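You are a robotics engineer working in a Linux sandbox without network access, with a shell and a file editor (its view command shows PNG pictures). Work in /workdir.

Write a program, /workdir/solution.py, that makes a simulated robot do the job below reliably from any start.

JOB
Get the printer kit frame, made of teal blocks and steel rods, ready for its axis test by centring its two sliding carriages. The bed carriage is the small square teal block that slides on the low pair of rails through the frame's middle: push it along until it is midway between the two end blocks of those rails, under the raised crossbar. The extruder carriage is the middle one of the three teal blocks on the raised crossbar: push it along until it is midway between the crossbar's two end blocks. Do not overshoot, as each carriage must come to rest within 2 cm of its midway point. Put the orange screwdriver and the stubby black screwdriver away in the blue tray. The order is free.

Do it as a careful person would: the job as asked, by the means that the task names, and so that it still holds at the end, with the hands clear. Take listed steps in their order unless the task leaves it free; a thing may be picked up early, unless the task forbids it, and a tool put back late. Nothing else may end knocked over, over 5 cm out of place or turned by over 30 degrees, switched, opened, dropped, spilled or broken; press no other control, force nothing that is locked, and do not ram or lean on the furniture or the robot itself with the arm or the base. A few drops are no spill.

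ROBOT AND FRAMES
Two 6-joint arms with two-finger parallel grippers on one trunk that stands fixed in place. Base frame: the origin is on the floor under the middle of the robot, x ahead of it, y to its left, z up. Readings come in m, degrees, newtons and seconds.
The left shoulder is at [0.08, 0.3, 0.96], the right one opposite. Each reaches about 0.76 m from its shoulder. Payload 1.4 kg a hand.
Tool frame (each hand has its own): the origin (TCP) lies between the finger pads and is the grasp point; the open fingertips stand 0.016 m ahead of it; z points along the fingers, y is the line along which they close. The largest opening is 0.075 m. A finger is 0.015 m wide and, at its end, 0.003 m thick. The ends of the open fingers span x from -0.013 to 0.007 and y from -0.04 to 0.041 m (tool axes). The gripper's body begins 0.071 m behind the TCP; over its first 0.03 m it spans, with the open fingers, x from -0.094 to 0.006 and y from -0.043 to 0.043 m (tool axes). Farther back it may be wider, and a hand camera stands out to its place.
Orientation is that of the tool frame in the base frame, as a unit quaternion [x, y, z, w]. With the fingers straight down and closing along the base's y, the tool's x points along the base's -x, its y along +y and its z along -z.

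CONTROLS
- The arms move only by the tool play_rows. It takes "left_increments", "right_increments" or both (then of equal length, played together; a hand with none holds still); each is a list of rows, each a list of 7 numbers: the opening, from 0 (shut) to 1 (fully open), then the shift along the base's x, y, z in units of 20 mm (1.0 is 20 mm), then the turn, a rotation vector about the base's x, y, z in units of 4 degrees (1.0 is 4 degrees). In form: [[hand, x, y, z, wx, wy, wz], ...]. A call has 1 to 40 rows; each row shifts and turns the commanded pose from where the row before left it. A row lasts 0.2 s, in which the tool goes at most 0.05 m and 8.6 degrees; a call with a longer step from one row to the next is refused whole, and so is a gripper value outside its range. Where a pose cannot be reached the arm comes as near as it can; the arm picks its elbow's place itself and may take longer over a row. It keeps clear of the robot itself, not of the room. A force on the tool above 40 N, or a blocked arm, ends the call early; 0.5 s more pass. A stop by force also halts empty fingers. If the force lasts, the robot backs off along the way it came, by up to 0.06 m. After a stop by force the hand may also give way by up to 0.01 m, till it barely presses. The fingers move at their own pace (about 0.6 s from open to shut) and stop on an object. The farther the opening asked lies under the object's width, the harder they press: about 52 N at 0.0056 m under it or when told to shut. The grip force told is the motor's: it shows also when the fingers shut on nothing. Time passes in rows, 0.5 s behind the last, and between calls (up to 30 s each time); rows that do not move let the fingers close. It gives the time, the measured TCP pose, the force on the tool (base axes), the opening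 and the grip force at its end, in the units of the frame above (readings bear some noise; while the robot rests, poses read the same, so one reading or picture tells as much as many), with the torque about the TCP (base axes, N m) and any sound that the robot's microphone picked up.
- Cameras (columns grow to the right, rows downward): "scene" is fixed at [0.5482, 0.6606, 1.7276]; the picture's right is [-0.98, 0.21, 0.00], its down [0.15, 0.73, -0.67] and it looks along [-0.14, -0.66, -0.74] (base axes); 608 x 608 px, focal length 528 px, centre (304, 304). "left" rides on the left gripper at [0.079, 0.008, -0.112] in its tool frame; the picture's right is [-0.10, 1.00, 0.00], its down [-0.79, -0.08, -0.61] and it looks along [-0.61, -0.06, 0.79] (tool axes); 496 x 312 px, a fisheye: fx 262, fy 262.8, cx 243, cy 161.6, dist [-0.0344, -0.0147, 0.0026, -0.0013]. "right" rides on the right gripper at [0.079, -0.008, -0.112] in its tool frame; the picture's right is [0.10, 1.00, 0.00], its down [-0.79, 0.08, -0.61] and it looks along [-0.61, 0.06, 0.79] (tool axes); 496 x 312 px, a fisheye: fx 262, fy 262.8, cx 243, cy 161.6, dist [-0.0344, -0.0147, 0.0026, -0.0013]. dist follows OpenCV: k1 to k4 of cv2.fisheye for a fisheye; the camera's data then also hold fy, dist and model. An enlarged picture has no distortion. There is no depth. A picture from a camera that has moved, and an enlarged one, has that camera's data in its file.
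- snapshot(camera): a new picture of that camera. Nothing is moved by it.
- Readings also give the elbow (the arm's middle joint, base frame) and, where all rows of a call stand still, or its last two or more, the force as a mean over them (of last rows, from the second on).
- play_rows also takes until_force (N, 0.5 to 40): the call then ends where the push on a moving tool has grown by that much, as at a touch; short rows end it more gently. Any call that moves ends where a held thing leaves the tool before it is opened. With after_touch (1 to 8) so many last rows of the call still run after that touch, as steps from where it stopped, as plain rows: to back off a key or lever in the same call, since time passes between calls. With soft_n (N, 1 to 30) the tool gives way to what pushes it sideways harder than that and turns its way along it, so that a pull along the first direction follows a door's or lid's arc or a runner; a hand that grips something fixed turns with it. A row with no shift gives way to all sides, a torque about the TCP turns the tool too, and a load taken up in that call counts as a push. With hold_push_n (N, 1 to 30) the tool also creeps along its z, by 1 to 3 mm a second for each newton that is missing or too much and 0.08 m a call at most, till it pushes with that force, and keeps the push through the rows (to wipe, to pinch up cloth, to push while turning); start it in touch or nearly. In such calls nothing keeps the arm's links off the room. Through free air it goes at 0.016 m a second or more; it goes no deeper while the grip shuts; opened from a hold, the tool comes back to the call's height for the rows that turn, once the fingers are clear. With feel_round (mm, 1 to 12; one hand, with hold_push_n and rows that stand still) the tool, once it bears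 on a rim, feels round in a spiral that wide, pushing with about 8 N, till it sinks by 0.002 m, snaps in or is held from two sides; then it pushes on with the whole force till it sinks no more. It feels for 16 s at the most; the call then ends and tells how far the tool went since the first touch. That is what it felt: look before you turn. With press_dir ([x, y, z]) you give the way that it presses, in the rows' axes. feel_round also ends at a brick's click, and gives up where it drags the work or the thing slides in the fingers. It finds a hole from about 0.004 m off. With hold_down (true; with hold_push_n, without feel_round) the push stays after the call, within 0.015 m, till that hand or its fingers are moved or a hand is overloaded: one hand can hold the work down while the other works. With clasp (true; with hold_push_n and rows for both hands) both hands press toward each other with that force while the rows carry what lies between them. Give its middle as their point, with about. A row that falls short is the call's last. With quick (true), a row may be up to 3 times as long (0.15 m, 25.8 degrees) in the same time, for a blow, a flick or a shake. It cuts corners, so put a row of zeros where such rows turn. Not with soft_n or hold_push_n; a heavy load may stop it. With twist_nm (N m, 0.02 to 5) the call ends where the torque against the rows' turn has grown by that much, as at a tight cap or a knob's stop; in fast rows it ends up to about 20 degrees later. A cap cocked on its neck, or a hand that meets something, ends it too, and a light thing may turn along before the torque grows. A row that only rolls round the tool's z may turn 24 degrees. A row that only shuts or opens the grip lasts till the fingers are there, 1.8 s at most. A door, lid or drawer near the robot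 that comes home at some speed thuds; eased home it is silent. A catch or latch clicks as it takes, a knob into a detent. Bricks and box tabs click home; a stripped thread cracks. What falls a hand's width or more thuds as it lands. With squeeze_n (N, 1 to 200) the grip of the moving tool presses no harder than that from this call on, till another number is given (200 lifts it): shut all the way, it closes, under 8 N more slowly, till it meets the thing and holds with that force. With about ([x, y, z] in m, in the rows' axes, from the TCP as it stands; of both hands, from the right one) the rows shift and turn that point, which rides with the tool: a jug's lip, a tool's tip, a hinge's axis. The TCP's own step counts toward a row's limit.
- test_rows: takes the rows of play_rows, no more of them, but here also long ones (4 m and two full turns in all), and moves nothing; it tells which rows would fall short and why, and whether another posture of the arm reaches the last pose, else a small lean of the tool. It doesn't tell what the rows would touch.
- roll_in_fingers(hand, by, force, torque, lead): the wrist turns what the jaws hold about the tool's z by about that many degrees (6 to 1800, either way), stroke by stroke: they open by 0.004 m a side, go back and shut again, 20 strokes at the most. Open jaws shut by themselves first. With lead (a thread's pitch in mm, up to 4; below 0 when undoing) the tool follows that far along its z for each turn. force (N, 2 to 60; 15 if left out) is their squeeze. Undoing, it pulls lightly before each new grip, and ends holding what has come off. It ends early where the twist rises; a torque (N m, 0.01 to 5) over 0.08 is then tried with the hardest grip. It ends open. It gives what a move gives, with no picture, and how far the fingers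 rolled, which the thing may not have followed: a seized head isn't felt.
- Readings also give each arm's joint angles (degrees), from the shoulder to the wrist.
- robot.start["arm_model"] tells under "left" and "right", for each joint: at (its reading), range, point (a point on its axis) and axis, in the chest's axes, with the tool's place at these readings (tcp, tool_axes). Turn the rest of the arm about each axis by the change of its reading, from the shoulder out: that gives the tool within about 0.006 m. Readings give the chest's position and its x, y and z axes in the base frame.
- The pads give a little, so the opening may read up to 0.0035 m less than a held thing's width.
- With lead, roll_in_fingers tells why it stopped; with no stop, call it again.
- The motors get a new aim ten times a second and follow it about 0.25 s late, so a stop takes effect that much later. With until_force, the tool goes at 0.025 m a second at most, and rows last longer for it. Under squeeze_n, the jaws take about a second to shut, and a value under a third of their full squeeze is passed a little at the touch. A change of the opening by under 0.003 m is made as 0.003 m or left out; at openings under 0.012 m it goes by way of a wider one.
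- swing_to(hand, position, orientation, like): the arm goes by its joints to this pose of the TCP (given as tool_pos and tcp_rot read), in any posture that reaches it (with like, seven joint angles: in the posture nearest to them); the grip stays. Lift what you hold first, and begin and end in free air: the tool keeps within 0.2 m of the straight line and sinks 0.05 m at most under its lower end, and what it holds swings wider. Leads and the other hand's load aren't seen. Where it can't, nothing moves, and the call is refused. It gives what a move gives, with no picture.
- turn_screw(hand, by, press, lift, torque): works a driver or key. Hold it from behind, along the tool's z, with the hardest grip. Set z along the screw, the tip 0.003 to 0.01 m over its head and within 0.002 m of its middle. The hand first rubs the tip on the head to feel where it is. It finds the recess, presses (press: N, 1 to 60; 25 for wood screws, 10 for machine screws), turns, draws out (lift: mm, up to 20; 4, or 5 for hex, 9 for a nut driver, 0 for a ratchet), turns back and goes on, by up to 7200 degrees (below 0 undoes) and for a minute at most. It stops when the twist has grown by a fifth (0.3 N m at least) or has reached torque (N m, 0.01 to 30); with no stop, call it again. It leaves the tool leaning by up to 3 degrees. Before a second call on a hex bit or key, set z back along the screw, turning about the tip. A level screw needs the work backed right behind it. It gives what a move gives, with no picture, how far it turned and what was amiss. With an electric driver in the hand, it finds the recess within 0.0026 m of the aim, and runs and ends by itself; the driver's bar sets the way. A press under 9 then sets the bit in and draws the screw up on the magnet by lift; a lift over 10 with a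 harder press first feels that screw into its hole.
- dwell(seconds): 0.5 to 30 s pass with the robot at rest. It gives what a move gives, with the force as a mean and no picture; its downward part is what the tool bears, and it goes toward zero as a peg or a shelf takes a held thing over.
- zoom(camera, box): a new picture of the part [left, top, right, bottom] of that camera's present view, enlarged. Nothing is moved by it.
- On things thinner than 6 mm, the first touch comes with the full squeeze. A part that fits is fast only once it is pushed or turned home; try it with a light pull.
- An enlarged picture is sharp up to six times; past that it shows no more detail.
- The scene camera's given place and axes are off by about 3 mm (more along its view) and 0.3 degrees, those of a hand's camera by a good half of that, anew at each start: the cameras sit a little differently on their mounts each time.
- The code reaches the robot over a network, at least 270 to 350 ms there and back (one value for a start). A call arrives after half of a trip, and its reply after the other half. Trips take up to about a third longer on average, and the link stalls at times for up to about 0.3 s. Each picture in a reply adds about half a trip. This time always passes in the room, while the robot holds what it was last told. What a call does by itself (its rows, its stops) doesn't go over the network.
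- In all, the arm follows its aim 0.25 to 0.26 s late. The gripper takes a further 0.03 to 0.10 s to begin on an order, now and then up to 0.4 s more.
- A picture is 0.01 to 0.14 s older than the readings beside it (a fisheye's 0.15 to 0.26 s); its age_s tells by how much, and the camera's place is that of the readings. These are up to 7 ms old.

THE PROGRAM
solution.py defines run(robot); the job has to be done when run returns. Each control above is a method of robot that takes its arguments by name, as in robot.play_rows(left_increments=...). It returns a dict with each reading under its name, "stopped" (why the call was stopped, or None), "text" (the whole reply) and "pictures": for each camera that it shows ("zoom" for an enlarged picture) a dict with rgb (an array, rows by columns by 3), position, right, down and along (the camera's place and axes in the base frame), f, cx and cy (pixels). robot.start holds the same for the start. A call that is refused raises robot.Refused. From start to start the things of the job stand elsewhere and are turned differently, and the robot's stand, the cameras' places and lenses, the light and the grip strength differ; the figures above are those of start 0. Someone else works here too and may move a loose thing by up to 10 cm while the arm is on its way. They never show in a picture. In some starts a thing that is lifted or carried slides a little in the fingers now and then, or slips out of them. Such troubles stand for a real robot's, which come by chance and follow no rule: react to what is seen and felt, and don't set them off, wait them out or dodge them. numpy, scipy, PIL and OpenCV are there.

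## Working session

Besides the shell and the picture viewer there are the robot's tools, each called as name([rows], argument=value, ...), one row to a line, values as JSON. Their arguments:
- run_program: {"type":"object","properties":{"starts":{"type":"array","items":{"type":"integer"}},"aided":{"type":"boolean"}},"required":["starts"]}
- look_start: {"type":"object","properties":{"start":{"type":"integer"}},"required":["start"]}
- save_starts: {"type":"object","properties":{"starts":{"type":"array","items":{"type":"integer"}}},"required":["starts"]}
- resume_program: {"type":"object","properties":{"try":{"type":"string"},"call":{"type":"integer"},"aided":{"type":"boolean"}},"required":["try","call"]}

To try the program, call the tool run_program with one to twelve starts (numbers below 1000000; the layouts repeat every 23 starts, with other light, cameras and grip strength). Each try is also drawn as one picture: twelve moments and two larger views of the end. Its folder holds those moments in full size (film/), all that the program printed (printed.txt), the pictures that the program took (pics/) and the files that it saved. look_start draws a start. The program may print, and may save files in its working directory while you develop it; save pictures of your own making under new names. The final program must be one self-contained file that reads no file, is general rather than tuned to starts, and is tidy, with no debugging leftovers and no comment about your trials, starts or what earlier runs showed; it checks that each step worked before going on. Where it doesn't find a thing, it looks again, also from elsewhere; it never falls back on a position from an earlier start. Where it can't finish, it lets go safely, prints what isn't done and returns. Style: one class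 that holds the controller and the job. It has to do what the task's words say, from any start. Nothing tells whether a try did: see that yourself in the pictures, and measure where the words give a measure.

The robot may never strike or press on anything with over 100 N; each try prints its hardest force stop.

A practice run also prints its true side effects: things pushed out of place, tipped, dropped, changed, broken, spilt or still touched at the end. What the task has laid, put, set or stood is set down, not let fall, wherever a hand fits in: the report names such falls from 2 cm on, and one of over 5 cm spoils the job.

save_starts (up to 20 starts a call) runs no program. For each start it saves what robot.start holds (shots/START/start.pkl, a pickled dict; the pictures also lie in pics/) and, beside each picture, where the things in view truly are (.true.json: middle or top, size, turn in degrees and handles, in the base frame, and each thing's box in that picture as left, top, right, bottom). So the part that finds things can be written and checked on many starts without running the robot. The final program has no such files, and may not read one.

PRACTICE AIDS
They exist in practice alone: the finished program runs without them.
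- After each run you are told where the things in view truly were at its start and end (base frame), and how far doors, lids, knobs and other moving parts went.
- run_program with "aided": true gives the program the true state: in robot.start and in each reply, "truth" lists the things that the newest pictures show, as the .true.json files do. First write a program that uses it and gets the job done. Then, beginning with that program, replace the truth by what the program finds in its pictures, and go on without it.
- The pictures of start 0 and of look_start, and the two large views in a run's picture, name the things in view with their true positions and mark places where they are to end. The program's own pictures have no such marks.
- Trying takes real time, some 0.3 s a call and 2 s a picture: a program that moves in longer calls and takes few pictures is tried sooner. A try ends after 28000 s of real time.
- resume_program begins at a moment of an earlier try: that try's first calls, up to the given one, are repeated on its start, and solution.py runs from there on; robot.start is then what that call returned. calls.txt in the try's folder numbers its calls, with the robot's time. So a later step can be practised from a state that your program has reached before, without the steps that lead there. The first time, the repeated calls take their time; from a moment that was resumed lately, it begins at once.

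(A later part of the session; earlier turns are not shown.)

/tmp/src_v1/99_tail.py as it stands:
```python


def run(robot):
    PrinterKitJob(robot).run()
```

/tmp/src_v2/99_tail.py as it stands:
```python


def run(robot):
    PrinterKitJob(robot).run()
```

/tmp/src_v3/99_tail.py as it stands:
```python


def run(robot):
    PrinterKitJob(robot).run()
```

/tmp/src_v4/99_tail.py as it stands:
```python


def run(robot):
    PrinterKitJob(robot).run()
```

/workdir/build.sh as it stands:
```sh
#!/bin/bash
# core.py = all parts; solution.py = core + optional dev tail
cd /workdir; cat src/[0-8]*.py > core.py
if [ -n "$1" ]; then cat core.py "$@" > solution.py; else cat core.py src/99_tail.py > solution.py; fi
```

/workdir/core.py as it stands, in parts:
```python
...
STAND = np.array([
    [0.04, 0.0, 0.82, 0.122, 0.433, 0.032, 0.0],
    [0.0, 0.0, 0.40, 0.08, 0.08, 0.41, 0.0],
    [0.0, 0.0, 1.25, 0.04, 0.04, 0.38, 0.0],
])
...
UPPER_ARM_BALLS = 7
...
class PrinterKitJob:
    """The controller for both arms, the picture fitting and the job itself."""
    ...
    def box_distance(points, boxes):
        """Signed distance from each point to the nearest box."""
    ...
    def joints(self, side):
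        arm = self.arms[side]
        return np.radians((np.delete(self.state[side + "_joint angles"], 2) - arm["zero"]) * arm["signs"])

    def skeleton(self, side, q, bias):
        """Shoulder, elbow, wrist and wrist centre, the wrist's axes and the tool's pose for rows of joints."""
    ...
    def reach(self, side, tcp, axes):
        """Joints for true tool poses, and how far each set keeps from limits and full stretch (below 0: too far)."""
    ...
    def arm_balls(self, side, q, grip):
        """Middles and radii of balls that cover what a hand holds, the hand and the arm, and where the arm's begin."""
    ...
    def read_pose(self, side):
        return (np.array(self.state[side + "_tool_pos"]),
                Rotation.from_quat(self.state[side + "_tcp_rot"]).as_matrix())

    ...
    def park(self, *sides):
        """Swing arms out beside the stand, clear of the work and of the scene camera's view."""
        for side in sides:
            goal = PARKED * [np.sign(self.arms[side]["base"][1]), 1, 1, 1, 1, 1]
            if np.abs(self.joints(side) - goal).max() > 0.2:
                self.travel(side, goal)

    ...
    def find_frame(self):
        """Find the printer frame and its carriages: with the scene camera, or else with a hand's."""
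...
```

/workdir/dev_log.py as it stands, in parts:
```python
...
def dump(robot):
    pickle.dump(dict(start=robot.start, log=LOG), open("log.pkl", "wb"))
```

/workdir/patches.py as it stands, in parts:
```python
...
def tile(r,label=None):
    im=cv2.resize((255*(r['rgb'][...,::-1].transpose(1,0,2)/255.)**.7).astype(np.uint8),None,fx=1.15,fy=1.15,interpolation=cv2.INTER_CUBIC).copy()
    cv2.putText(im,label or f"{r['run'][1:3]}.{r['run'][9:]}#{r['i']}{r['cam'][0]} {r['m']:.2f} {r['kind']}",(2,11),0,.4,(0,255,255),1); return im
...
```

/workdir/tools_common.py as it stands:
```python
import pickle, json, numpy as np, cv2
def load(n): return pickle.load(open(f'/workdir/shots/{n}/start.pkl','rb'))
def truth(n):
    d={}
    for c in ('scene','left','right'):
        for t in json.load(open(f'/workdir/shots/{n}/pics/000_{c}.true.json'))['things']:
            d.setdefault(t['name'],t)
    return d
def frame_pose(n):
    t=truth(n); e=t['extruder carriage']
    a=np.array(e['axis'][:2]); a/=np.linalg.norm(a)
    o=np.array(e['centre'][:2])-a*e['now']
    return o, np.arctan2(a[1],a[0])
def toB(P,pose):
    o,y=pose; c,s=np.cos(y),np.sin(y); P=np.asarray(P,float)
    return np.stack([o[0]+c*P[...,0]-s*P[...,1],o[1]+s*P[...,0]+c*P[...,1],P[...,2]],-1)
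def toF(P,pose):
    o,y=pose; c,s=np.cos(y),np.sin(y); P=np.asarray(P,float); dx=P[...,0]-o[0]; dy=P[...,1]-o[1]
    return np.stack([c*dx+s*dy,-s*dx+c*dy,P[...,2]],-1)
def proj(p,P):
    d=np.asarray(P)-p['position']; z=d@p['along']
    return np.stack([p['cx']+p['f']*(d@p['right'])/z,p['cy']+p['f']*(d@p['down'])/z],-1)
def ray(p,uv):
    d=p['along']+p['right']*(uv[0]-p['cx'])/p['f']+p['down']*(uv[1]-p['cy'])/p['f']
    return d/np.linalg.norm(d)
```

View /workdir/runs/015_start42/film.png

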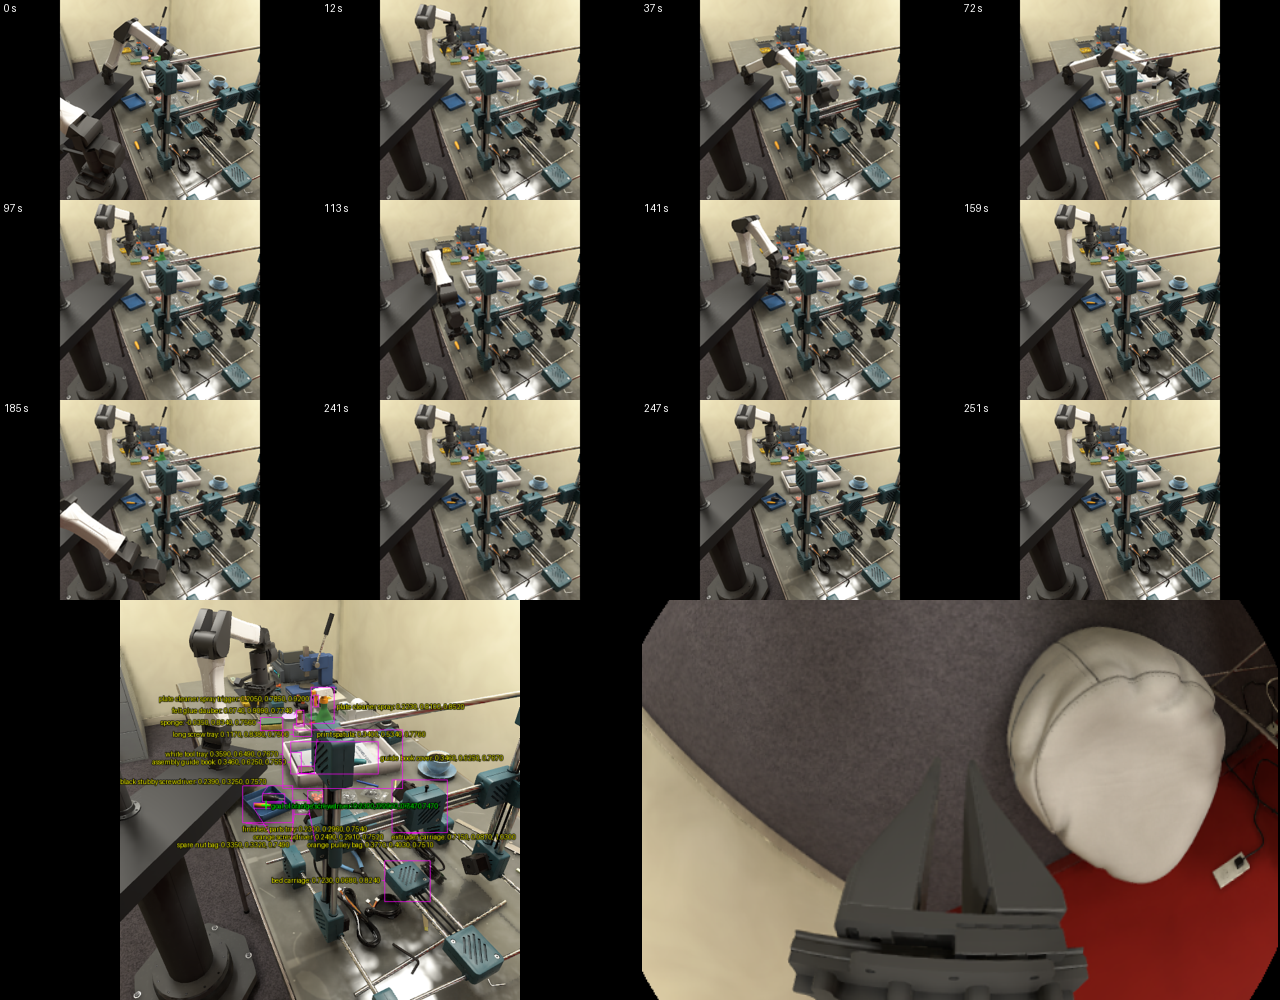

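```bash
cd /workdir; export OMP_NUM_THREADS=1; cat replay.py | head -40; python3 - <<'E'
import pickle, numpy as np
L=pickle.load(open('runs/015_start42/log.pkl','rb'))['log']
for i in (66,68,73,75,108,110,116):
    print(i+1, L[i]['call']); print(L[i]['reply']['text'][:900]); print()
E
```

```text
import sys,time
from tools_common import *
from core import *
np.set_printoptions(suppress=True,precision=3,linewidth=170)
class R: pass
def open_run(path):
    d=pickle.load(open(f'/workdir/runs/{path}/log.pkl','rb')); r=R(); r.start=d['start']; return PrinterKitJob(r),d['log']
def view_at(J,log,i,keep=False):
    e=log[i-1]; J.state=dict(e['state']); J.frame=e['frame']; J.slid=e['slid'].copy()
    if 'bias' in e and not keep: J.bias=dict(e['bias']); J.bias_doubt=dict(e['bias_doubt']); J.hold=e['hold']; J.poses=dict(e['poses']); J.grip=dict(e['grip']); J.scene_error=e['scene_error']
    (k,p),=e['reply']['pictures'].items()
    return J.view(e['args']['camera'],p)
def bgr(v,g=.75): return np.ascontiguousarray((255*(v['rgb'][...,::-1]/255)**g).astype(np.uint8))
def dots(im,q,c=(0,0,255),r=1):
    for u in q:
        if np.abs(u).max()<5000: cv2.circle(im,(int(u[0]),int(u[1])),r,c,-1)
def overlay(J,v,slid=None):
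    im=bgr(v); b=J.frame_boxes(slid=slid); o,p,n=J.box_outline(b[:14],v['eye']); P=J.on_boxes(b,o,p); k=J.in_sight(v,J.on_boxes(b,o,p+.003*n),b)
    dots(im,J.project(v,P[k])); return im
def sheet(ims,cols,path='/tmp/a.png',h=312):
    ims=[cv2.resize(i,(int(i.shape[1]*h/i.shape[0]),h),interpolation=cv2.INTER_AREA) for i in ims]
    rows=[np.hstack(ims[i:i+cols]) for i in range(0,len(ims),cols)]; w=max(r.shape[1] for r in rows)
    cv2.imwrite(path,np.vstack([np.pad(r,((0,0),(0,w-r.shape[1]),(0,0))) for r in rows]))
67 play_rows
clock: 141.0
left_tool_pos: [0.2106, 0.2827, 0.8309]
left_tcp_rot: [-0.115, 0.992, 0.053, -0.026]
left_ft_force: [6.0, -1.8, -0.8]
left_torque: [0.08, 0.03, 0.08]
left_opening: 0.0151
left_grip_force: 56.4
left_joint angles: [6.6, -1.6, 0.0, 143.5, 42.4, 95.3, 20.1]
left_elbow: [0.0719, 0.299, 1.224]
right_tool_pos: [0.0609, -0.5584, 0.9487]
right_tcp_rot: [0.706, 0.708, 0.003, 0.003]
right_ft_force: [0.1, 0.9, -0.1]
right_torque: [-0.02, -0.03, 0.02]
right_opening: 0.0749
right_grip_force: 0.1
right_joint angles: [-90.1, 7.0, 0.0, 104.2, 68.8, 89.5, -0.2]
right_elbow: [0.0599, -0.3519, 1.2222]
left joints allow a turn about the tool's z of: [0.0, -100.0]
chest position: [-0.0, -0.0001, 0.9599]
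chest axes: [[1.0, 0.0, 0.0], [0.0, 1.0, 0.0], [0.0, 0.0, 1.0]]

69 play_rows
clock: 143.3
left_tool_pos: [0.2104, 0.2823, 0.8308]
left_tcp_rot: [-0.114, 0.992, 0.053, -0.026]
left_ft_force: [0.8, 0.1, 0.1]
left_torque: [0.0, 0.04, 0.0]
left_opening: 0.0151
left_grip_force: 55.5
left_joint angles: [6.8, -1.6, 0.0, 143.5, 42.4, 95.3, 20.1]
left_elbow: [0.0719, 0.298, 1.224]
left hand out of reach, approached as far as the arm can: row 1 (row 1: the arm would meet the robot's body; short by 0.006 m and 1.0 degrees)
right_tool_pos: [0.0609, -0.5585, 0.9487]
right_tcp_rot: [0.706, 0.708, 0.003, 0.003]
right_ft_force: [0.2, 0.9, -1.3]
right_torque: [-0.05, -0.06, -0.01]
right_opening: 0.0749
right_grip_force: 0.1
right_joint angles: [-90.1, 7.0, 0.0, 104.2, 68.8, 89.5, -0.2]
right_elbow: [0.0599, -0.3519, 1.2222]
left joints allow a turn about the tool's z of: [0.0, -100.0]
chest position: [-0.0, -0.0001, 0.9599]
chest axes: [[1.0, 0.0, 0.0], [0.0, 1.0, 0.0], [0.0, 0.0

74 play_rows
clock: 148.1
left_tool_pos: [0.2108, 0.2822, 0.8301]
left_tcp_rot: [-0.114, 0.992, 0.053, -0.025]
left_ft_force: [1.3, 0.2, 0.3]
left_torque: [0.03, 0.02, 0.01]
left_opening: 0.0151
left_grip_force: 55.8
left_joint angles: [6.8, -1.6, 0.0, 143.7, 42.1, 95.3, 20.1]
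left_elbow: [0.0729, 0.2981, 1.2242]
left hand out of reach, approached as far as the arm can: row 1 (row 1: the arm would meet the robot's body; short by 0.007 m and 0.0 degrees)
right_tool_pos: [0.0609, -0.5585, 0.9487]
right_tcp_rot: [0.706, 0.708, 0.003, 0.003]
right_ft_force: [0.2, 0.5, 0.5]
right_torque: [-0.01, -0.06, 0.04]
right_opening: 0.0749
right_grip_force: 0.0
right_joint angles: [-90.1, 7.0, 0.0, 104.2, 68.8, 89.5, -0.2]
right_elbow: [0.0599, -0.3519, 1.2222]
left joints allow a turn about the tool's z of: [0.0, -100.0]
chest position: [-0.0, -0.0001, 0.9599]
chest axes: [[1.0, 0.0, 0.0], [0.0, 1.0, 0.0], [0.0, 0

76 play_rows
clock: 150.1
left_tool_pos: [0.2107, 0.2822, 0.83]
left_tcp_rot: [-0.114, 0.992, 0.053, -0.025]
left_ft_force: [1.1, 0.3, 0.4]
left_torque: [0.03, 0.03, 0.0]
left_opening: 0.0151
left_grip_force: 56.0
left_joint angles: [6.8, -1.6, 0.0, 143.7, 42.1, 95.3, 20.1]
left_elbow: [0.0719, 0.2978, 1.2241]
left hand out of reach, approached as far as the arm can: row 1 (row 1: the arm would meet the robot's body; short by 0.0 m and 0.0 degrees)
right_tool_pos: [0.0609, -0.5585, 0.9487]
right_tcp_rot: [0.706, 0.708, 0.003, 0.003]
right_ft_force: [0.0, 1.2, -0.1]
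right_torque: [-0.04, -0.06, 0.01]
right_opening: 0.0749
right_grip_force: 0.1
right_joint angles: [-90.1, 7.0, 0.0, 104.2, 68.8, 89.5, -0.2]
right_elbow: [0.0599, -0.3519, 1.2222]
left joints allow a turn about the tool's z of: [0.0, -100.0]
chest position: [-0.0, -0.0001, 0.9599]
chest axes: [[1.0, 0.0, 0.0], [0.0, 1.0, 0.0], [0.0, 0.0, 

109 play_rows
clock: 219.4
left_tool_pos: [0.0588, 0.5585, 0.9504]
left_tcp_rot: [0.708, -0.706, 0.002, -0.003]
left_ft_force: [1.4, -2.2, -0.6]
left_torque: [0.02, -0.01, 0.03]
left_opening: 0.0239
left_grip_force: 0.0
left_joint angles: [-90.5, 7.0, 0.0, 103.9, 69.1, 89.6, -0.4]
left_elbow: [0.0602, 0.352, 1.2221]
right_tool_pos: [0.2683, 0.3112, 0.8113]
right_tcp_rot: [-0.137, 0.904, 0.404, -0.007]
right_ft_force: [1.0, 0.9, -2.5]
right_torque: [-0.01, 0.04, 0.07]
right_opening: 0.0039
right_grip_force: 56.0
right_joint angles: [61.5, 74.3, 0.0, 40.5, 24.4, 62.8, 54.6]
right_elbow: [0.191, -0.0589, 1.032]
right joints allow a turn about the tool's z of: [60.0, -170.0]
chest position: [-0.0, -0.0001, 0.9599]
chest axes: [[1.0, 0.0, 0.0], [0.0, 1.0, 0.0], [0.0, 0.0, 1.0]]

111 play_rows
clock: 221.2
left_tool_pos: [0.0589, 0.5585, 0.9504]
left_tcp_rot: [0.708, -0.706, 0.002, -0.003]
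left_ft_force: [0.1, -1.6, -0.3]
left_torque: [0.02, -0.04, 0.03]
left_opening: 0.0239
left_grip_force: 0.1
left_joint angles: [-90.5, 7.0, 0.0, 103.8, 69.1, 89.6, -0.4]
left_elbow: [0.0602, 0.352, 1.2221]
right_tool_pos: [0.2747, 0.3247, 0.8315]
right_tcp_rot: [-0.143, 0.894, 0.424, 0.013]
right_ft_force: [0.4, 1.3, 1.9]
right_torque: [-0.03, 0.05, 0.05]
right_opening: 0.0039
right_grip_force: 55.2
right_joint angles: [61.7, 75.3, 0.0, 35.4, 25.1, 63.4, 54.6]
right_elbow: [0.19, -0.057, 1.027]
right joints allow a turn about the tool's z of: [60.0, -170.0]
chest position: [-0.0, -0.0001, 0.9599]
chest axes: [[1.0, 0.0, 0.0], [0.0, 1.0, 0.0], [0.0, 0.0, 1.0]]

117 play_rows
clock: 230.5
left_tool_pos: [0.0589, 0.5586, 0.9504]
left_tcp_rot: [0.708, -0.706, 0.002, -0.003]
left_ft_force: [0.7, -1.7, -0.2]
left_torque: [0.02, -0.03, 0.05]
left_opening: 0.0239
left_grip_force: 0.0
left_joint angles: [-90.5, 7.0, 0.0, 103.8, 69.1, 89.6, -0.4]
left_elbow: [0.0602, 0.352, 1.2221]
right_tool_pos: [0.2664, 0.312, 0.7813]
right_tcp_rot: [-0.138, 0.908, 0.396, -0.009]
right_ft_force: [2.9, 2.5, -2.5]
right_torque: [0.09, 0.09, 0.03]
right_opening: 0.012
right_grip_force: 0.0
right_joint angles: [61.9, 78.4, 0.0, 38.4, 23.4, 63.4, 54.3]
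right_elbow: [0.191, -0.054, 1.0131]
right joints allow a turn about the tool's z of: [60.0, -170.0]
chest position: [-0.0, -0.0001, 0.9599]
chest axes: [[1.0, 0.0, 0.0], [0.0, 1.0, 0.0], [0.0, 0.0, 1.0]]
```

```bash
cd /workdir; export OMP_NUM_THREADS=1; grep -l test_rows runs/*/calls.txt | head; python3 - <<'E'
import pickle, numpy as np, glob, re
for p in sorted(glob.glob('runs/0*/log.pkl')):
    if p < 'runs/008': continue
    try: L=pickle.load(open(p,'rb'))['log']
    except Exception as e: continue
    for i,e in enumerate(L):
        for line in e['reply'].get('text','').split('\n'):
            if not re.match(r'(clock|left_|right_|chest|left joints|right joints|pictures?|zoom|$)',line) and e['call']=='play_rows':
                print(p[5:-8],i+1,line[:200])
L=pickle.load(open('runs/015_start42/log.pkl','rb'))['log']
print(L[68]['reply'].keys())
for i in range(106,118):
    e=L[i]
    if e['call']=='play_rows':
        r=np.array(e['args']['right_increments']); print(i+1,len(r),(r[:,1:4].sum(0)*20).round(1),(r[:,4:].sum(0)*4).round(1),e['reply']['right_tool_pos'],e['reply']['right_joint angles'],e['reply']['right_ft_force'],e['reply']['clock'])
E
```

```text
runs/004_start12/calls.txt
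008_start44 121 stopped in row 5 (right hand): the held thing left the tool; the commanded pose is now the measured one
010_start24 109 stopped in row 5 (right hand): the held thing left the tool; the commanded pose is now the measured one
010_start34 73 stopped in row 3 (right hand): the held thing left the tool; the commanded pose is now the measured one
010_start34 94 stopped in row 3 (right hand): the held thing left the tool; the commanded pose is now the measured one
010_start34 114 stopped in row 4 (right hand): the held thing left the tool; the commanded pose is now the measured one
010_start34 227 heard: thud
010_start34 227 stopped in row 5 (right hand): the held thing left the tool; the commanded pose is now the measured one
011_start34 137 right hand out of reach, approached as far as the arm can: row 3 (row 3: the arm would meet the robot's body; short by 0.0 m and 0.0 degrees)
011_start43 127 right hand out of reach, approached as far as the arm can: row 6 (row 6: the arm would meet the robot's body; short by 0.0 m and 0.0 degrees)
012_start30 68 heard: thud
012_start30 68 stopped in row 5 (right hand): the held thing left the tool; the commanded pose is now the measured one
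012_start37 92 the right forearm leant on something, up to 9 N
012_start37 95 the right forearm leant on something, up to 8 N
012_start37 97 the right forearm leant on something, up to 9 N
012_start37 98 the right forearm leant on something, up to 7 N
012_start37 100 the right forearm leant on something, up to 20 N
012_start37 101 the right forearm leant on something, up to 19 N
012_start37 103 the right forearm leant on something, up to 26 N
012_start37 104 the right forearm leant on something, up to 13 N
012_start37 105 the right forearm leant on something, up to 14 N
012_start37 106 the right forearm leant on something, up to 12 N
012_start37 107 the right forearm leant on something, up to 12 N
012_start37 108 the right forearm leant on something, up to 11 N
012_start37 109 the right forearm leant on something, up to 10 N
012_start37 109 stops so far: 1, the hardest at 40 N
012_start37 109 stopped in row 3 (right hand): the force on the tool passed its limit at 40 N (the readings are from after the stop); the commanded pose is now the measured one
012_start37 110 stops so far: 1, the hardest at 40 N
012_start37 111 the right forearm leant on something, up to 12 N
012_start37 111 stops so far: 1, the hardest at 40 N
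012_start37 112 the right forearm leant on something, up to 17 N
012_start37 112 stops so far: 2, the hardest at 40 N
012_start37 112 stopped in row 4 (right hand): the arm was blocked; the commanded pose is now the measured one
012_start37 113 stops so far: 2, the hardest at 40 N
012_start37 123 stops so far: 2, the hardest at 40 N
012_start37 125 stops so far: 2, the hardest at 40 N
012_start37 126 stops so far: 2, the hardest at 40 N
012_start37 128 stops so far: 2, the hardest at 40 N
012_start37 129 stops so far: 2, the hardest at 40 N
012_start37 131 stops so far: 2, the hardest at 40 N
012_start37 132 stops so far: 2, the hardest at 40 N
012_start37 134 stops so far: 2, the hardest at 40 N
012_start37 137 stops so far: 2, the hardest at 40 N
012_start37 138 stops so far: 2, the hardest at 40 N
012_start37 140 stops so far: 2, the hardest at 40 N
012_start37 141 stops so far: 2, the hardest at 40 N
012_start37 143 stops so far: 2, the hardest at 40 N
012_start37 144 stops so far: 2, the hardest at 40 N
012_start37 146 stops so far: 2, the hardest at 40 N
012_start37 147 stops so far: 2, the hardest at 40 N
012_start37 149 stops so far: 2, the hardest at 40 N
012_start37 150 stops so far: 2, the hardest at 40 N
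012_start37 152 stops so far: 2, the hardest at 40 N
012_start37 153 stops so far: 2, the hardest at 40 N
012_start37 155 stops so far: 2, the hardest at 40 N
012_start37 156 stops so far: 2, the hardest at 40 N
012_start37 158 stops so far: 2, the hardest at 40 N
012_start37 159 stops so far: 2, the hardest at 40 N
012_start37 161 stops so far: 2, the hardest at 40 N
012_start37 162 stops so far: 2, the hardest at 40 N
012_start37 163 stops so far: 2, the hardest at 40 N
012_start37 164 stops so far: 2, the hardest at 40 N
012_start37 165 stops so far: 2, the hardest at 40 N
012_start37 166 stops so far: 2, the hardest at 40 N
012_start37 167 stops so far: 2, the hardest at 40 N
012_start37 168 stops so far: 2, the hardest at 40 N
012_start37 172 stops so far: 2, the hardest at 40 N
012_start37 173 stops so far: 2, the hardest at 40 N
012_start37 177 stops so far: 2, the hardest at 40 N
012_start37 181 stops so far: 2, the hardest at 40 N
012_start37 185 stops so far: 2, the hardest at 40 N
012_start37 189 stops so far: 2, the hardest at 40 N
012_start37 193 stops so far: 2, the hardest at 40 N
012_start37 197 stops so far: 2, the hardest at 40 N
012_start37 201 stops so far: 2, the hardest at 40 N
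012_start37 202 stops so far: 2, the hardest at 40 N
012_start37 203 stops so far: 2, the hardest at 40 N
012_start37 204 stops so far: 2, the hardest at 40 N
012_start37 205 stops so far: 2, the hardest at 40 N
012_start37 206 stops so far: 2, the hardest at 40 N
012_start37 207 stops so far: 2, the hardest at 40 N
012_start37 208 stops so far: 2, the hardest at 40 N
012_start37 209 stops so far: 2, the hardest at 40 N
012_start37 210 stops so far: 2, the hardest at 40 N
012_start37 211 stops so far: 2, the hardest at 40 N
012_start37 212 stops so far: 2, the hardest at 40 N
012_start37 214 stops so far: 2, the hardest at 40 N
012_start37 215 stops so far: 2, the hardest at 40 N
012_start37 217 stops so far: 2, the hardest at 40 N
012_start37 218 stops so far: 2, the hardest at 40 N
012_start37 220 stops so far: 2, the hardest at 40 N
012_start37 221 stops so far: 2, the hardest at 40 N
012_start37 222 stops so far: 2, the hardest at 40 N
012_start37 223 stops so far: 2, the hardest at 40 N
012_start37 224 stops so far: 2, the hardest at 40 N
012_start37 225 stops so far: 2, the hardest at 40 N
012_start37 226 stops so far: 2, the hardest at 40 N
012_start37 230 stops so far: 2, the hardest at 40 N
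012_start37 234 stops so far: 2, the hardest at 40 N
012_start37 238 stops so far: 2, the hardest at 40 N
012_start37 242 stops so far: 2, the hardest at 40 N
012_start37 246 stops so far: 2, the hardest at 40 N
012_start37 250 stops so far: 2, the hardest at 40 N
012_start37 254 stops so far: 2, the hardest at 40 N
012_start37 258 stops so far: 2, the hardest at 40 N
012_start37 259 stops so far: 2, the hardest at 40 N
012_start37 260 stops so far: 2, the hardest at 40 N
012_start37 261 stops so far: 2, the hardest at 40 N
012_start37 262 stops so far: 2, the hardest at 40 N
012_start37 263 stops so far: 2, the hardest at 40 N
012_start37 264 stops so far: 2, the hardest at 40 N
012_start37 265 stops so far: 2, the hardest at 40 N
012_start37 266 stops so far: 2, the hardest at 40 N
012_start37 267 stops so far: 2, the hardest at 40 N
012_start37 268 stops so far: 2, the hardest at 40 N
012_start37 270 stops so far: 2, the hardest at 40 N
012_start37 271 stops so far: 2, the hardest at 40 N
012_start37 273 stops so far: 2, the hardest at 40 N
012_start37 274 stops so far: 2, the hardest at 40 N
012_start37 276 stops so far: 2, the hardest at 40 N
012_start37 277 stops so far: 2, the hardest at 40 N
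012_start37 278 stops so far: 2, the hardest at 40 N
012_start37 279 stops so far: 2, the hardest at 40 N
012_start37 280 stops so far: 2, the hardest at 40 N
012_start37 281 stops so far: 2, the hardest at 40 N
012_start37 282 stops so far: 2, the hardest at 40 N
012_start37 283 stops so far: 2, the hardest at 40 N
012_start37 287 stops so far: 2, the hardest at 40 N
012_start37 288 stops so far: 2, the hardest at 40 N
012_start37 290 stops so far: 2, the hardest at 40 N
012_start37 292 stops so far: 2, the hardest at 40 N
012_start37 293 stops so far: 2, the hardest at 40 N
012_start37 295 stops so far: 2, the hardest at 40 N
012_start37 296 stops so far: 2, the hardest at 40 N
012_start37 297 stops so far: 2, the hardest at 40 N
012_start37 298 stops so far: 2, the hardest at 40 N
012_start37 299 stops so far: 2, the hardest at 40 N
012_start37 300 stops so far: 2, the hardest at 40 N
012_start37 301 stops so far: 2, the hardest at 40 N
012_start37 302 stops so far: 2, the hardest at 40 N
012_start37 304 stops so far: 2, the hardest at 40 N
012_start37 313 stops so far: 2, the hardest at 40 N
012_start37 315 stops so far: 2, the hardest at 40 N
012_start37 317 stops so far: 2, the hardest at 40 N
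012_start37 319 stops so far: 2, the hardest at 40 N
012_start37 321 stops so far: 2, the hardest at 40 N
012_start37 323 stops so far: 2, the hardest at 40 N
012_start37 325 stops so far: 2, the hardest at 40 N
012_start37 327 stops so far: 2, the hardest at 40 N
012_start37 328 stops so far: 2, the hardest at 40 N
012_start37 330 stops so far: 2, the hardest at 40 N
012_start37 335 stops so far: 2, the hardest at 40 N
012_start37 336 stops so far: 2, the hardest at 40 N
012_start37 338 stops so far: 2, the hardest at 40 N
012_start37 339 stops so far: 2, the hardest at 40 N
012_start37 341 stops so far: 2, the hardest at 40 N
012_start37 342 stops so far: 2, the hardest at 40 N
012_start37 344 stops so far: 2, the hardest at 40 N
012_start37 345 stops so far: 2, the hardest at 40 N
012_start37 347 stops so far: 2, the hardest at 40 N
012_start37 348 stops so far: 2, the hardest at 40 N
012_start37 349 stops so far: 2, the hardest at 40 N
012_start37 350 stops so far: 2, the hardest at 40 N
012_start37 351 stops so far: 2, the hardest at 40 N
012_start37 352 stops so far: 2, the hardest at 40 N
012_start37 353 stops so far: 2, the hardest at 40 N
012_start37 354 stops so far: 2, the hardest at 40 N
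012_start37 356 stops so far: 2, the hardest at 40 N
012_start37 358 stops so far: 2, the hardest at 40 N
012_start37 359 stops so far: 2, the hardest at 40 N
012_start37 361 stops so far: 2, the hardest at 40 N
012_start37 362 stops so far: 2, the hardest at 40 N
012_start37 363 stops so far: 2, the hardest at 40 N
012_start37 364 stops so far: 2, the hardest at 40 N
012_start37 365 stops so far: 2, the hardest at 40 N
012_start37 366 stops so far: 2, the hardest at 40 N
012_start37 367 stops so far: 2, the hardest at 40 N
012_start37 368 stops so far: 2, the hardest at 40 N
012_start37 369 stops so far: 2, the hardest at 40 N
012_start37 371 stops so far: 2, the hardest at 40 N
012_start37 380 stops so far: 2, the hardest at 40 N
012_start37 382 stops so far: 2, the hardest at 40 N
012_start37 383 stops so far: 2, the hardest at 40 N
012_start37 385 stops so far: 2, the hardest at 40 N
012_start37 386 stops so far: 2, the hardest at 40 N
012_start37 388 stops so far: 2, the hardest at 40 N
012_start37 389 stops so far: 2, the hardest at 40 N
012_start37 391 stops so far: 2, the hardest at 40 N
012_start37 392 stops so far: 2, the hardest at 40 N
012_start37 393 stops so far: 2, the hardest at 40 N
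012_start37 394 stops so far: 2, the hardest at 40 N
012_start37 395 stops so far: 2, the hardest at 40 N
012_start37 396 stops so far: 2, the hardest at 40 N
012_start37 397 stops so far: 2, the hardest at 40 N
012_start37 398 stops so far: 2, the hardest at 40 N
012_start37 400 stops so far: 2, the hardest at 40 N
012_start37 402 stops so far: 2, the hardest at 40 N
012_start37 403 stops so far: 2, the hardest at 40 N
012_start37 405 stops so far: 2, the hardest at 40 N
012_start37 406 stops so far: 2, the hardest at 40 N
012_start37 407 stops so far: 2, the hardest at 40 N
012_start37 408 stops so far: 2, the hardest at 40 N
012_start37 409 stops so far: 2, the hardest at 40 N
012_start37 410 stops so far: 2, the hardest at 40 N
012_start37 411 stops so far: 2, the hardest at 40 N
012_start37 412 stops so far: 2, the hardest at 40 N
012_start37 413 stops so far: 2, the hardest at 40 N
012_start37 415 stops so far: 2, the hardest at 40 N
012_start42 128 left hand out of reach, approached as far as the arm can: row 2 (row 2: the arm would meet the robot's body; short by 0.008 m and 1.0 degrees)
012_start42 129 left hand out of reach, approached as far as the arm can: row 1 (row 1: the arm would meet the robot's body; short by 0.006 m and 1.0 degrees)
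012_start42 131 left hand out of reach, approached as far as the arm can: row 1 (row 1: the arm would meet the robot's body; short by 0.007 m and 0.0 degrees)
012_start42 132 left hand out of reach, approached as far as the arm can: row 1 (row 1: the arm would meet the robot's body; short by 0.006 m and 0.0 degrees)
012_start42 133 left hand out of reach, approached as far as the arm can: row 1 (row 1: the arm would meet the robot's body; short by 0.0 m and 0.0 degrees)
012_start42 135 left hand out of reach, approached as far as the arm can: row 1 (row 1: the arm would meet the robot's body; short by 0.0 m and 0.0 degrees)
012_start42 168 left hand out of reach, approached as far as the arm can: row 2 (row 2: the arm would meet the robot's body; short by 0.014 m and 0.0 degrees)
012_start45 15 left hand out of reach, approached as far as the arm can: row 4 (row 4: the arm is stretched; short by 0.004 m and 0.0 degrees)
012_start45 17 left hand out of reach, approached as far as the arm can: row 2 (row 2: the arm is stretched; short by 0.006 m and 0.0 degrees)
013_start34 132 right hand out of reach, approached as far as the arm can: row 6 (row 6: the arm would meet the robot's body; short by 0.0 m and 0.0 degrees)
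013_start69 78 heard: thud, thud
013_start69 78 stopped in row 11 (right hand): the held thing left the tool; the commanded pose is now the measured one
013_start73 171 stops so far: 1
013_start73 171 stopped in row 5 (left hand): the arm was blocked; the commanded pose is now the measured one
013_start73 172 stops so far: 1
013_start73 172 stopped in row 14 (left hand): the held thing left the tool; the commanded pose is now the measured one
013_start73 173 stops so far: 1
013_start73 174 stops so far: 1
013_start73 175 stops so far: 1
013_start73 183 stops so far: 1
013_start73 185 stops so far: 1
013_start73 186 stops so far: 1
013_start73 188 stops so far: 1
013_start73 189 stops so far: 1
013_start73 191 stops so far: 1
013_start73 192 stops so far: 1
013_start73 194 stops so far: 1
013_start73 195 stops so far: 1
013_start73 196 stops so far: 1
013_start73 197 stops so far: 1
013_start73 198 stops so far: 1
013_start73 199 stops so far: 1
013_start73 200 stops so far: 1
013_start73 201 stops so far: 1
013_start73 203 stops so far: 2
013_start73 203 stopped in row 5 (left hand): the arm was blocked; the commanded pose is now the measured one
013_start73 204 stops so far: 2
013_start73 205 stops so far: 2
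013_start73 206 stops so far: 2
013_start73 207 stops so far: 2
013_start73 208 stops so far: 2
013_start73 209 stops so far: 2
013_start73 210 stops so far: 2
013_start73 211 stops so far: 2
013_start73 212 stops so far: 2
013_start73 213 stops so far: 2
013_start73 214 stops so far: 2
013_start73 215 stops so far: 2
013_start73 217 stops so far: 2
013_start73 225 stops so far: 2
013_start73 227 stops so far: 2
013_start73 229 stops so far: 2
013_start73 231 stops so far: 2
013_start73 233 stops so far: 2
013_start73 234 stops so far: 2
013_start73 236 stops so far: 2
013_start73 237 stops so far: 2
013_start73 238 stops so far: 2
013_start73 240 stops so far: 2
013_start73 241 stops so far: 2
013_start73 243 stops so far: 2
013_start73 244 stops so far: 2
013_start73 246 stops so far: 2
013_start73 248 stops so far: 2
013_start73 249 stops so far: 2
013_start73 251 stops so far: 2
013_start73 253 stops so far: 2
013_start73 255 stops so far: 2
013_start73 257 stops so far: 2
013_start73 259 stops so far: 2
013_start73 261 stops so far: 2
013_start73 263 stops so far: 2
013_start73 265 stops so far: 2
013_start73 267 stops so far: 2
013_start73 278 stops so far: 2
013_start73 279 stops so far: 2
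013_start73 281 stops so far: 2
013_start73 282 stops so far: 2
013_start73 284 stops so far: 2
013_start73 285 stops so far: 2
013_start73 287 stops so far: 2
013_start73 288 stops so far: 2
013_start73 290 stops so far: 2
013_start73 291 stops so far: 2
013_start73 293 stops so far: 2
013_start73 294 stops so far: 2
013_start73 296 stops so far: 2
013_start73 297 stops so far: 2
013_start73 298 stops so far: 2
013_start73 299 stops so far: 2
013_start73 300 stops so far: 2
013_start73 301 stops so far: 2
013_start73 302 stops so far: 2
013_start73 303 stops so far: 3, the hardest at 40 N
013_start73 303 stopped in row 16 (right hand): the force on the tool passed its limit at 40 N (the readings are from after the stop); the commanded pose is now the measured one
013_start73 304 stops so far: 3, the hardest at 40 N
013_start73 305 stops so far: 3, the hardest at 40 N
013_start73 306 stops so far: 3, the hardest at 40 N
013_start73 307 stops so far: 3, the hardest at 40 N
013_start73 308 stops so far: 3, the hardest at 40 N
013_start73 309 stops so far: 3, the hardest at 40 N
013_start73 310 stops so far: 3, the hardest at 40 N
013_start73 311 stops so far: 3, the hardest at 40 N
013_start73 312 stops so far: 3, the hardest at 40 N
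013_start73 313 stops so far: 3, the hardest at 40 N
013_start73 314 stops so far: 3, the hardest at 40 N
013_start73 316 stops so far: 3, the hardest at 40 N
013_start73 317 stops so far: 3, the hardest at 40 N
013_start73 319 stops so far: 3, the hardest at 40 N
013_start73 320 stops so far: 3, the hardest at 40 N
013_start73 322 stops so far: 3, the hardest at 40 N
013_start73 323 stops so far: 3, the hardest at 40 N
013_start73 324 stops so far: 3, the hardest at 40 N
013_start73 325 stops so far: 3, the hardest at 40 N
013_start73 326 stops so far: 3, the hardest at 40 N
013_start73 327 stops so far: 3, the hardest at 40 N
013_start73 328 stops so far: 3, the hardest at 40 N
013_start73 329 stops so far: 3, the hardest at 40 N
013_start73 331 stops so far: 3, the hardest at 40 N
013_start73 332 stops so far: 3, the hardest at 40 N
013_start73 334 stops so far: 3, the hardest at 40 N
013_start73 335 stops so far: 3, the hardest at 40 N
013_start73 337 stops so far: 3, the hardest at 40 N
013_start73 338 stops so far: 3, the hardest at 40 N
013_start73 339 stops so far: 3, the hardest at 40 N
013_start73 340 stops so far: 3, the hardest at 40 N
013_start73 341 stops so far: 3, the hardest at 40 N
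013_start73 342 stops so far: 3, the hardest at 40 N
013_start73 343 stops so far: 3, the hardest at 40 N
013_start73 344 right hand out of reach, approached as far as the arm can: row 1 (row 1: the arm can't take that pose from this posture; short by 0.0 m and 4.0 degrees)
013_start73 344 stops so far: 3, the hardest at 40 N
013_start73 345 stops so far: 3, the hardest at 40 N
013_start73 347 stops so far: 3, the hardest at 40 N
013_start73 348 stops so far: 3, the hardest at 40 N
013_start73 350 stops so far: 3, the hardest at 40 N
013_start73 351 stops so far: 3, the hardest at 40 N
013_start73 353 stops so far: 3, the hardest at 40 N
013_start73 354 stops so far: 3, the hardest at 40 N
013_start73 356 stops so far: 3, the hardest at 40 N
013_start73 357 stops so far: 3, the hardest at 40 N
013_start73 358 right hand out of reach, approached as far as the arm can: row 1 (row 1: the arm would meet the robot's body; short by 0.0 m and 0.0 degrees)
013_start73 358 stops so far: 3, the hardest at 40 N
013_start73 359 stops so far: 3, the hardest at 40 N
013_start73 360 right hand out of reach, approached as far as the arm can: row 1 (row 1: the arm would meet the robot's body; short by 0.0 m and 0.0 degrees)
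013_start73 360 stops so far: 3, the hardest at 40 N
013_start73 361 stops so far: 3, the hardest at 40 N
013_start73 362 stops so far: 3, the hardest at 40 N
013_start73 363 stops so far: 3, the hardest at 40 N
013_start73 367 stops so far: 3, the hardest at 40 N
013_start73 368 stops so far: 3, the hardest at 40 N
013_start73 372 stops so far: 3, the hardest at 40 N
013_start73 376 stops so far: 3, the hardest at 40 N
013_start73 378 stops so far: 3, the hardest at 40 N
013_start73 380 stops so far: 3, the hardest at 40 N
013_start73 382 stops so far: 3, the hardest at 40 N
013_start73 383 stops so far: 3, the hardest at 40 N
013_start73 384 stops so far: 3, the hardest at 40 N
013_start73 385 stops so far: 3, the hardest at 40 N
013_start73 386 stops so far: 3, the hardest at 40 N
013_start73 387 stops so far: 3, the hardest at 40 N
013_start73 388 stops so far: 3, the hardest at 40 N
013_start73 389 stops so far: 3, the hardest at 40 N
013_start73 391 stops so far: 3, the hardest at 40 N
013_start73 392 stops so far: 3, the hardest at 40 N
013_start74 21 left hand out of reach, approached as far as the arm can: row 2 (row 2: the arm is stretched; short by 0.006 m and 0.0 degrees)
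014_start74 20 left hand out of reach, approached as far as the arm can: row 2 (row 2: the arm is stretched; short by 0.007 m and 0.0 degrees)
014_start74 22 left hand out of reach, approached as far as the arm can: row 2 (row 2: the arm is stretched; short by 0.005 m and 0.0 degrees)
014_start74 24 left hand out of reach, approached as far as the arm can: row 2 (row 2: the arm is stretched; short by 0.003 m and 0.0 degrees)
015_start42 69 left hand out of reach, approached as far as the arm can: row 1 (row 1: the arm would meet the robot's body; short by 0.006 m and 1.0 degrees)
015_start42 70 left hand out of reach, approached as far as the arm can: row 1 (row 1: the arm would meet the robot's body; short by 0.006 m and 1.0 degrees)
015_start42 72 left hand out of reach, approached as far as the arm can: row 1 (row 1: the arm would meet the robot's body; short by 0.006 m and 0.0 degrees)
015_start42 73 left hand out of reach, approached as far as the arm can: row 1 (row 1: the arm would meet the robot's body; short by 0.004 m and 0.0 degrees)
015_start42 74 left hand out of reach, approached as far as the arm can: row 1 (row 1: the arm would meet the robot's body; short by 0.007 m and 0.0 degrees)
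015_start42 75 left hand out of reach, approached as far as the arm can: row 1 (row 1: the arm would meet the robot's body; short by 0.006 m and 0.0 degrees)
015_start42 76 left hand out of reach, approached as far as the arm can: row 1 (row 1: the arm would meet the robot's body; short by 0.0 m and 0.0 degrees)
015_start70 136 right hand out of reach, approached as far as the arm can: row 5 (row 5: the arm would meet the robot's body; short by 0.0 m and 0.0 degrees)
015_start74 20 left hand out of reach, approached as far as the arm can: row 2 (row 2: the arm is stretched; short by 0.007 m and 0.0 degrees)
dict_keys(['stopped', 'text', 'clock', 'left_tool_pos', 'left_tcp_rot', 'left_ft_force', 'left_torque', 'left_opening', 'left_grip_force', 'left_joint angles', 'left_elbow', 'left hand out of reach, approached as far as the arm can', 'right_tool_pos', 'right_tcp_rot', 'right_ft_force', 'right_torque', 'right_opening', 'right_grip_force', 'right_joint angles', 'right_elbow', "left joints allow a turn about the tool's z of", 'chest position', 'chest axes', 'pictures'])
107 29 [-293.8  478.5    5.2] [-0.9 -1.1 13.4] [0.2678, 0.3043, 0.8007] [66.3, 70.9, 0.0, 42.0, 38.8, 86.7, 97.8] [6.7, 12.4, -3.4] 214.7
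109 11 [ 0.9  8.  14.5] [ 19.4 -15.7  42.7] [0.2683, 0.3112, 0.8113] [61.5, 74.3, 0.0, 40.5, 24.4, 62.8, 54.6] [1.0, 0.9, -2.5] 219.4
111 2 [ 3.6  6.3 -8.8] [ 0.3 -1.3 -0.3] [0.2747, 0.3247, 0.8315] [61.7, 75.3, 0.0, 35.4, 25.1, 63.4, 54.6] [0.4, 1.3, 1.9] 221.2
112 3 [ -2.6  -6.9 -29.3] [-2.6  0.7 -0.1] [0.272, 0.318, 0.7994] [61.9, 77.2, 0.0, 37.1, 24.0, 64.4, 54.5] [-3.2, -5.4, 1.9] 222.6
113 3 [ -0.1  -0.5 -24. ] [0.  0.2 0.3] [0.2721, 0.319, 0.7807] [61.8, 80.2, 0.0, 35.3, 23.0, 64.0, 54.4] [1.9, 3.9, 0.0] 224.0
114 2 [-0.2 -1.6 -5.3] [ 0.1 -0.1  0.1] [0.2706, 0.3226, 0.7807] [61.9, 80.0, 0.0, 37.1, 19.5, 62.9, 54.3] [4.0, 7.0, 1.7] 225.2
115 8 [0. 0. 0.] [0. 0. 0.] [0.2701, 0.3239, 0.7794] [61.9, 80.5, 0.0, 36.8, 18.8, 62.5, 54.6] [-2.2, -2.9, 3.9] 227.7
116 2 [0. 0. 0.] [0. 0. 0.] [0.2706, 0.3241, 0.7768] [61.9, 80.8, 0.0, 36.7, 18.5, 62.7, 54.6] [-3.1, -5.7, 4.8] 228.9
117 4 [-0.5 -0.2 44.4] [0. 0. 0.] [0.2664, 0.312, 0.7813] [61.9, 78.4, 0.0, 38.4, 23.4, 63.4, 54.3] [2.9, 2.5, -2.5] 230.5
```

```bash
cd /workdir; grep -n test_rows runs/004_start12/calls.txt | head -3 | cut -c1-300; grep -n -i -E "short|posture|reach" runs/004_start12/printed.txt | head -12 | cut -c1-300; ls; ls runs/004_start12; python3 - <<'E'
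import pickle, numpy as np
for p,i in (('011_start34',137),('011_start43',127),('012_start42',128),('012_start42',168),('013_start34',132),('015_start70',136)):
    e=pickle.load(open(f'runs/{p}/log.pkl','rb'))['log'][i-1]; r=e['reply']; s='left' if 'left_increments' in e['args'] else 'right'
    print(p,i,s,r[s+'_tool_pos'],r[s+'_tcp_rot'],r[s+'_joint angles'],r[s+'_elbow'],[k for k in e['args'] if 'incr' not in k])
E
```

```text
21:21 32.9 s test_rows
43:{'stopped': None, 'text': 'right hand would fall short: row 2 (row 2: the arm is stretched; short by 0.246 m and 0.0 degrees; no clear posture reaches the last pose from here)', 'right hand would fall short': 'row 2 (row 2: the arm is stretched; short by 0.246 m and 0.0 degrees; no clear posture 
B.npy
W.npy
W2.npy
big16.pkl
big17.pkl
big22.pkl
build.sh
cand.py
cand1.pkl
cand2.pkl
core.py
data.py
dev_aid.py
dev_collect.py
dev_log.py
dev_probe.py
dev_trace.py
ev.py
ev2.py
ev_dark.pkl
ev_orange.pkl
exp.py
feat.pkl
feat.py
fit.pkl
fit2.py
fitmodel.py
fitw.py
gold.py
jfit.py
jfit2.py
kin.py
patches.py
pics
prof.py
refit.py
relabel.py
replay.py
rows.pkl
rows_dark.pkl
runs
seq.py
short.sh
shots
show.py
solution.py
src
start0
t_carry.py
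t_frame.py
t_push.py
t_things.py
tools_common.py
vis.py
wire.py
calls.txt
film
film.png
out.pkl
pics
printed.txt
solution.py
011_start34 137 right [0.2082, 0.2541, 0.7827] [0.145, 0.973, 0.179, 0.035] [70.7, 60.2, 0.0, 62.8, 35.9, 90.1, 87.6] [0.1431, -0.0652, 1.0909] ['hold_push_n', 'press_dir']
011_start43 127 right [0.2246, 0.2485, 0.7754] [0.196, 0.966, 0.164, 0.025] [68.8, 61.8, 0.0, 61.1, 37.9, 89.7, 91.8] [0.1511, -0.0641, 1.085] ['hold_push_n', 'press_dir']
012_start42 128 left [0.2969, 0.2116, 0.805] [-0.207, 0.908, -0.322, 0.171] [-5.2, 6.1, 0.0, 159.7, -14.1, 56.5, 29.2] [0.108, 0.304, 1.223] []
012_start42 168 left [0.1998, 0.2985, 0.763] [0.54, 0.84, -0.056, -0.012] [9.3, 6.9, 0.0, 156.7, 20.1, 84.7, -56.3] [0.111, 0.292, 1.2221] []
013_start34 132 right [0.212, 0.2514, 0.781] [0.084, 0.976, 0.201, 0.016] [68.9, 60.2, 0.0, 64.3, 32.8, 85.4, 79.7] [0.15, -0.068, 1.0912] ['hold_push_n', 'press_dir']
015_start70 136 right [0.24, 0.0932, 0.7683] [-0.144, 0.977, 0.158, -0.014] [56.6, 44.6, 0.0, 95.3, 27.4, 76.8, 41.3] [0.1729, -0.1289, 1.1479] ['hold_push_n', 'press_dir']
```

```bash
cd /workdir; export OMP_NUM_THREADS=1; cat > dev_body.py <<'E'
import pickle
def run(robot):
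    J = PrinterKitJob(robot); J.find_frame(); J.park("right")
    rng = np.random.default_rng(1); side = "left"; out = []
    q0 = J.joints(side); tcp0, ax0 = J.read_pose(side)
    while len(out) < 900:
        xy = rng.uniform((0.15, -0.4), (0.32, 0.55))
        A = Rotation.from_euler("ZYZ", [rng.uniform(0, 360), 180 - 55 * rng.random() ** 0.7, rng.uniform(0, 360)], degrees=True).as_matrix()
        zs = np.linspace(0.93, 0.745, 20)
        q, slack = J.reach(side, np.c_[np.tile(xy, (20, 1)), zs], np.tile(A, (20, 1, 1)))
        if slack.min() < 0.08: continue
        balls, radii, hand = J.arm_balls(side, q, 0.3)
        gap = (J.box_distance(balls[:, :-UPPER_ARM_BALLS], STAND) - radii[:-UPPER_ARM_BALLS]).min(1)
        own = (np.linalg.norm(balls[:, :hand, None] - balls[:, None, -UPPER_ARM_BALLS + 1:], axis=3) - radii[:hand, None] - radii[-1]).min((1, 2))
        if min(gap.min(), own.min()) > 0.06 or min(gap[0], own[0]) < 0.02: continue
        path = q0 + np.linspace(0, 1, 13)[:, None] * (q[0] - q0)
        part = J.skeleton(side, path, np.zeros(9))
        tc = np.vstack([tcp0, part["tcp"][1:] + np.outer(np.sin(np.linspace(0, np.pi, 13)[1:]), [0.06, 0, 0.04]), np.c_[np.tile(xy, (19, 1)), zs[1:]]])
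        ax = Rotation.from_matrix(np.concatenate([[ax0], part["axes"][1:], np.tile(A, (19, 1, 1))]))
        rows = np.c_[np.full(len(tc) - 1, 0.3), np.diff(tc, axis=0) / 0.02, (ax[1:] * ax[:-1].inv()).as_rotvec(degrees=True) / 4]
        try:
            r = robot.test_rows(left_increments=rows.tolist())["text"]
        except robot.Refused as e:
            r = "refused " + str(e)
        out.append(dict(xy=xy, A=A, zs=zs, q=q, text=r))
    pickle.dump(dict(out=out, start=robot.start, state=J.state), open("body.pkl", "wb"))
E
./build.sh dev_body.py; python3 -c "import solution"
```

```text
(no output)
```

run_program(starts=[42], aided=true)

```text
start 42: the program ran to its end; ended at 290 s after 902 calls; force stops 0; side effects: none; picture: runs/016_start42/film.png
truly, at the start (base frame, m): black stubby screwdriver middle [0.544, -0.148, 0.753], turned -45.0 degrees; finished parts tray middle [0.229, 0.291, 0.754], turned -33.0 degrees; orange screwdriver middle [0.438, -0.042, 0.748], turned -45.0 degrees; bed carriage middle [0.667, 0.118, 0.824], slid to -0.075 (shut -0.125, open 0.12); extruder carriage middle [0.775, 0.147, 1.031], slid to 0.1 (shut -0.085, open 0.115); teal hex driver middle [0.356, 0.366, 0.747], turned -122.0 degrees; spare nut bag middle [0.335, 0.332, 0.749], turned -45.0 degrees; steel nut bag middle [0.466, 0.25, 0.752], turned -45.0 degrees; inner tension screw middle [0.527, 0.232, 0.821], turned to 0.0 degrees (shut 0.0, open 1080.0); outer tension screw middle [0.539, 0.245, 0.821], turned to 0.0 degrees (shut 0.0, open 1080.0); inner tension plunger middle [0.532, 0.227, 0.821], slid to 0.0 (shut 0.0, open 0.002); outer tension plunger middle [0.544, 0.24, 0.821], slid to 0.0 (shut 0.0, open 0.002);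 orange pulley bag middle [0.377, 0.403, 0.751], turned -44.0 degrees; short black screw middle [0.377, 0.181, 0.744], turned 123.0 degrees; long screw bag middle [0.48, 0.407, 0.75], turned -45.0 degrees; filament offcut middle [0.569, 0.35, 0.741], turned -45.0 degrees
truly, at the end (base frame, m): black stubby screwdriver middle [0.544, -0.148, 0.753], turned -45.0 degrees; finished parts tray middle [0.229, 0.291, 0.754], turned -33.0 degrees; orange screwdriver middle [0.438, -0.042, 0.748], turned -45.0 degrees; bed carriage middle [0.667, 0.118, 0.824], slid to -0.075 (shut -0.125, open 0.12); extruder carriage middle [0.775, 0.147, 1.031], slid to 0.1 (shut -0.085, open 0.115); teal hex driver middle [0.356, 0.366, 0.747], turned -122.0 degrees; spare nut bag middle [0.335, 0.332, 0.749], turned -45.0 degrees; steel nut bag middle [0.466, 0.25, 0.752], turned -45.0 degrees; inner tension screw middle [0.527, 0.232, 0.821], turned to 0.0 degrees (shut 0.0, open 1080.0); outer tension screw middle [0.539, 0.245, 0.821], turned to 0.0 degrees (shut 0.0, open 1080.0); inner tension plunger middle [0.532, 0.227, 0.821], slid to 0.0 (shut 0.0, open 0.002); outer tension plunger middle [0.544, 0.24, 0.821], slid to 0.0 (shut 0.0, open 0.002); orange pulley bag middle [0.377, 0.403, 0.751], turned -44.0 degrees; short black screw middle [0.377, 0.181, 0.744], turned 123.0 degrees; long screw bag middle [0.48, 0.407, 0.75], turned -45.0 degrees; filament offcut middle [0.569, 0.35, 0.741], turned -45.0 degrees
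truly, parts that move: bed carriage slides from -125 (shut) to 120 (open) mm: -75 at the start, -75 to -75 on the way, -75 at the end; extruder carriage slides from -85 (shut) to 115 (open) mm: 100 at the start, 100 to 100 on the way, 100 at the end; inner tension screw turns from 0 (shut) to 1080 (open) degrees: 0 at the start, 0 to 0 on the way, 0 at the end; outer tension screw turns from 0 (shut) to 1080 (open) degrees: 0 at the start, 0 to 0 on the way, 0 at the end; inner tension plunger slides from 0 (shut) to 2 (open) mm: 0 at the start, 0 to 0 on the way, 0 at the end; outer tension plunger slides from 0 (shut) to 2 (open) mm: 0 at the start, 0 to 0 on the way, 0 at the end
```

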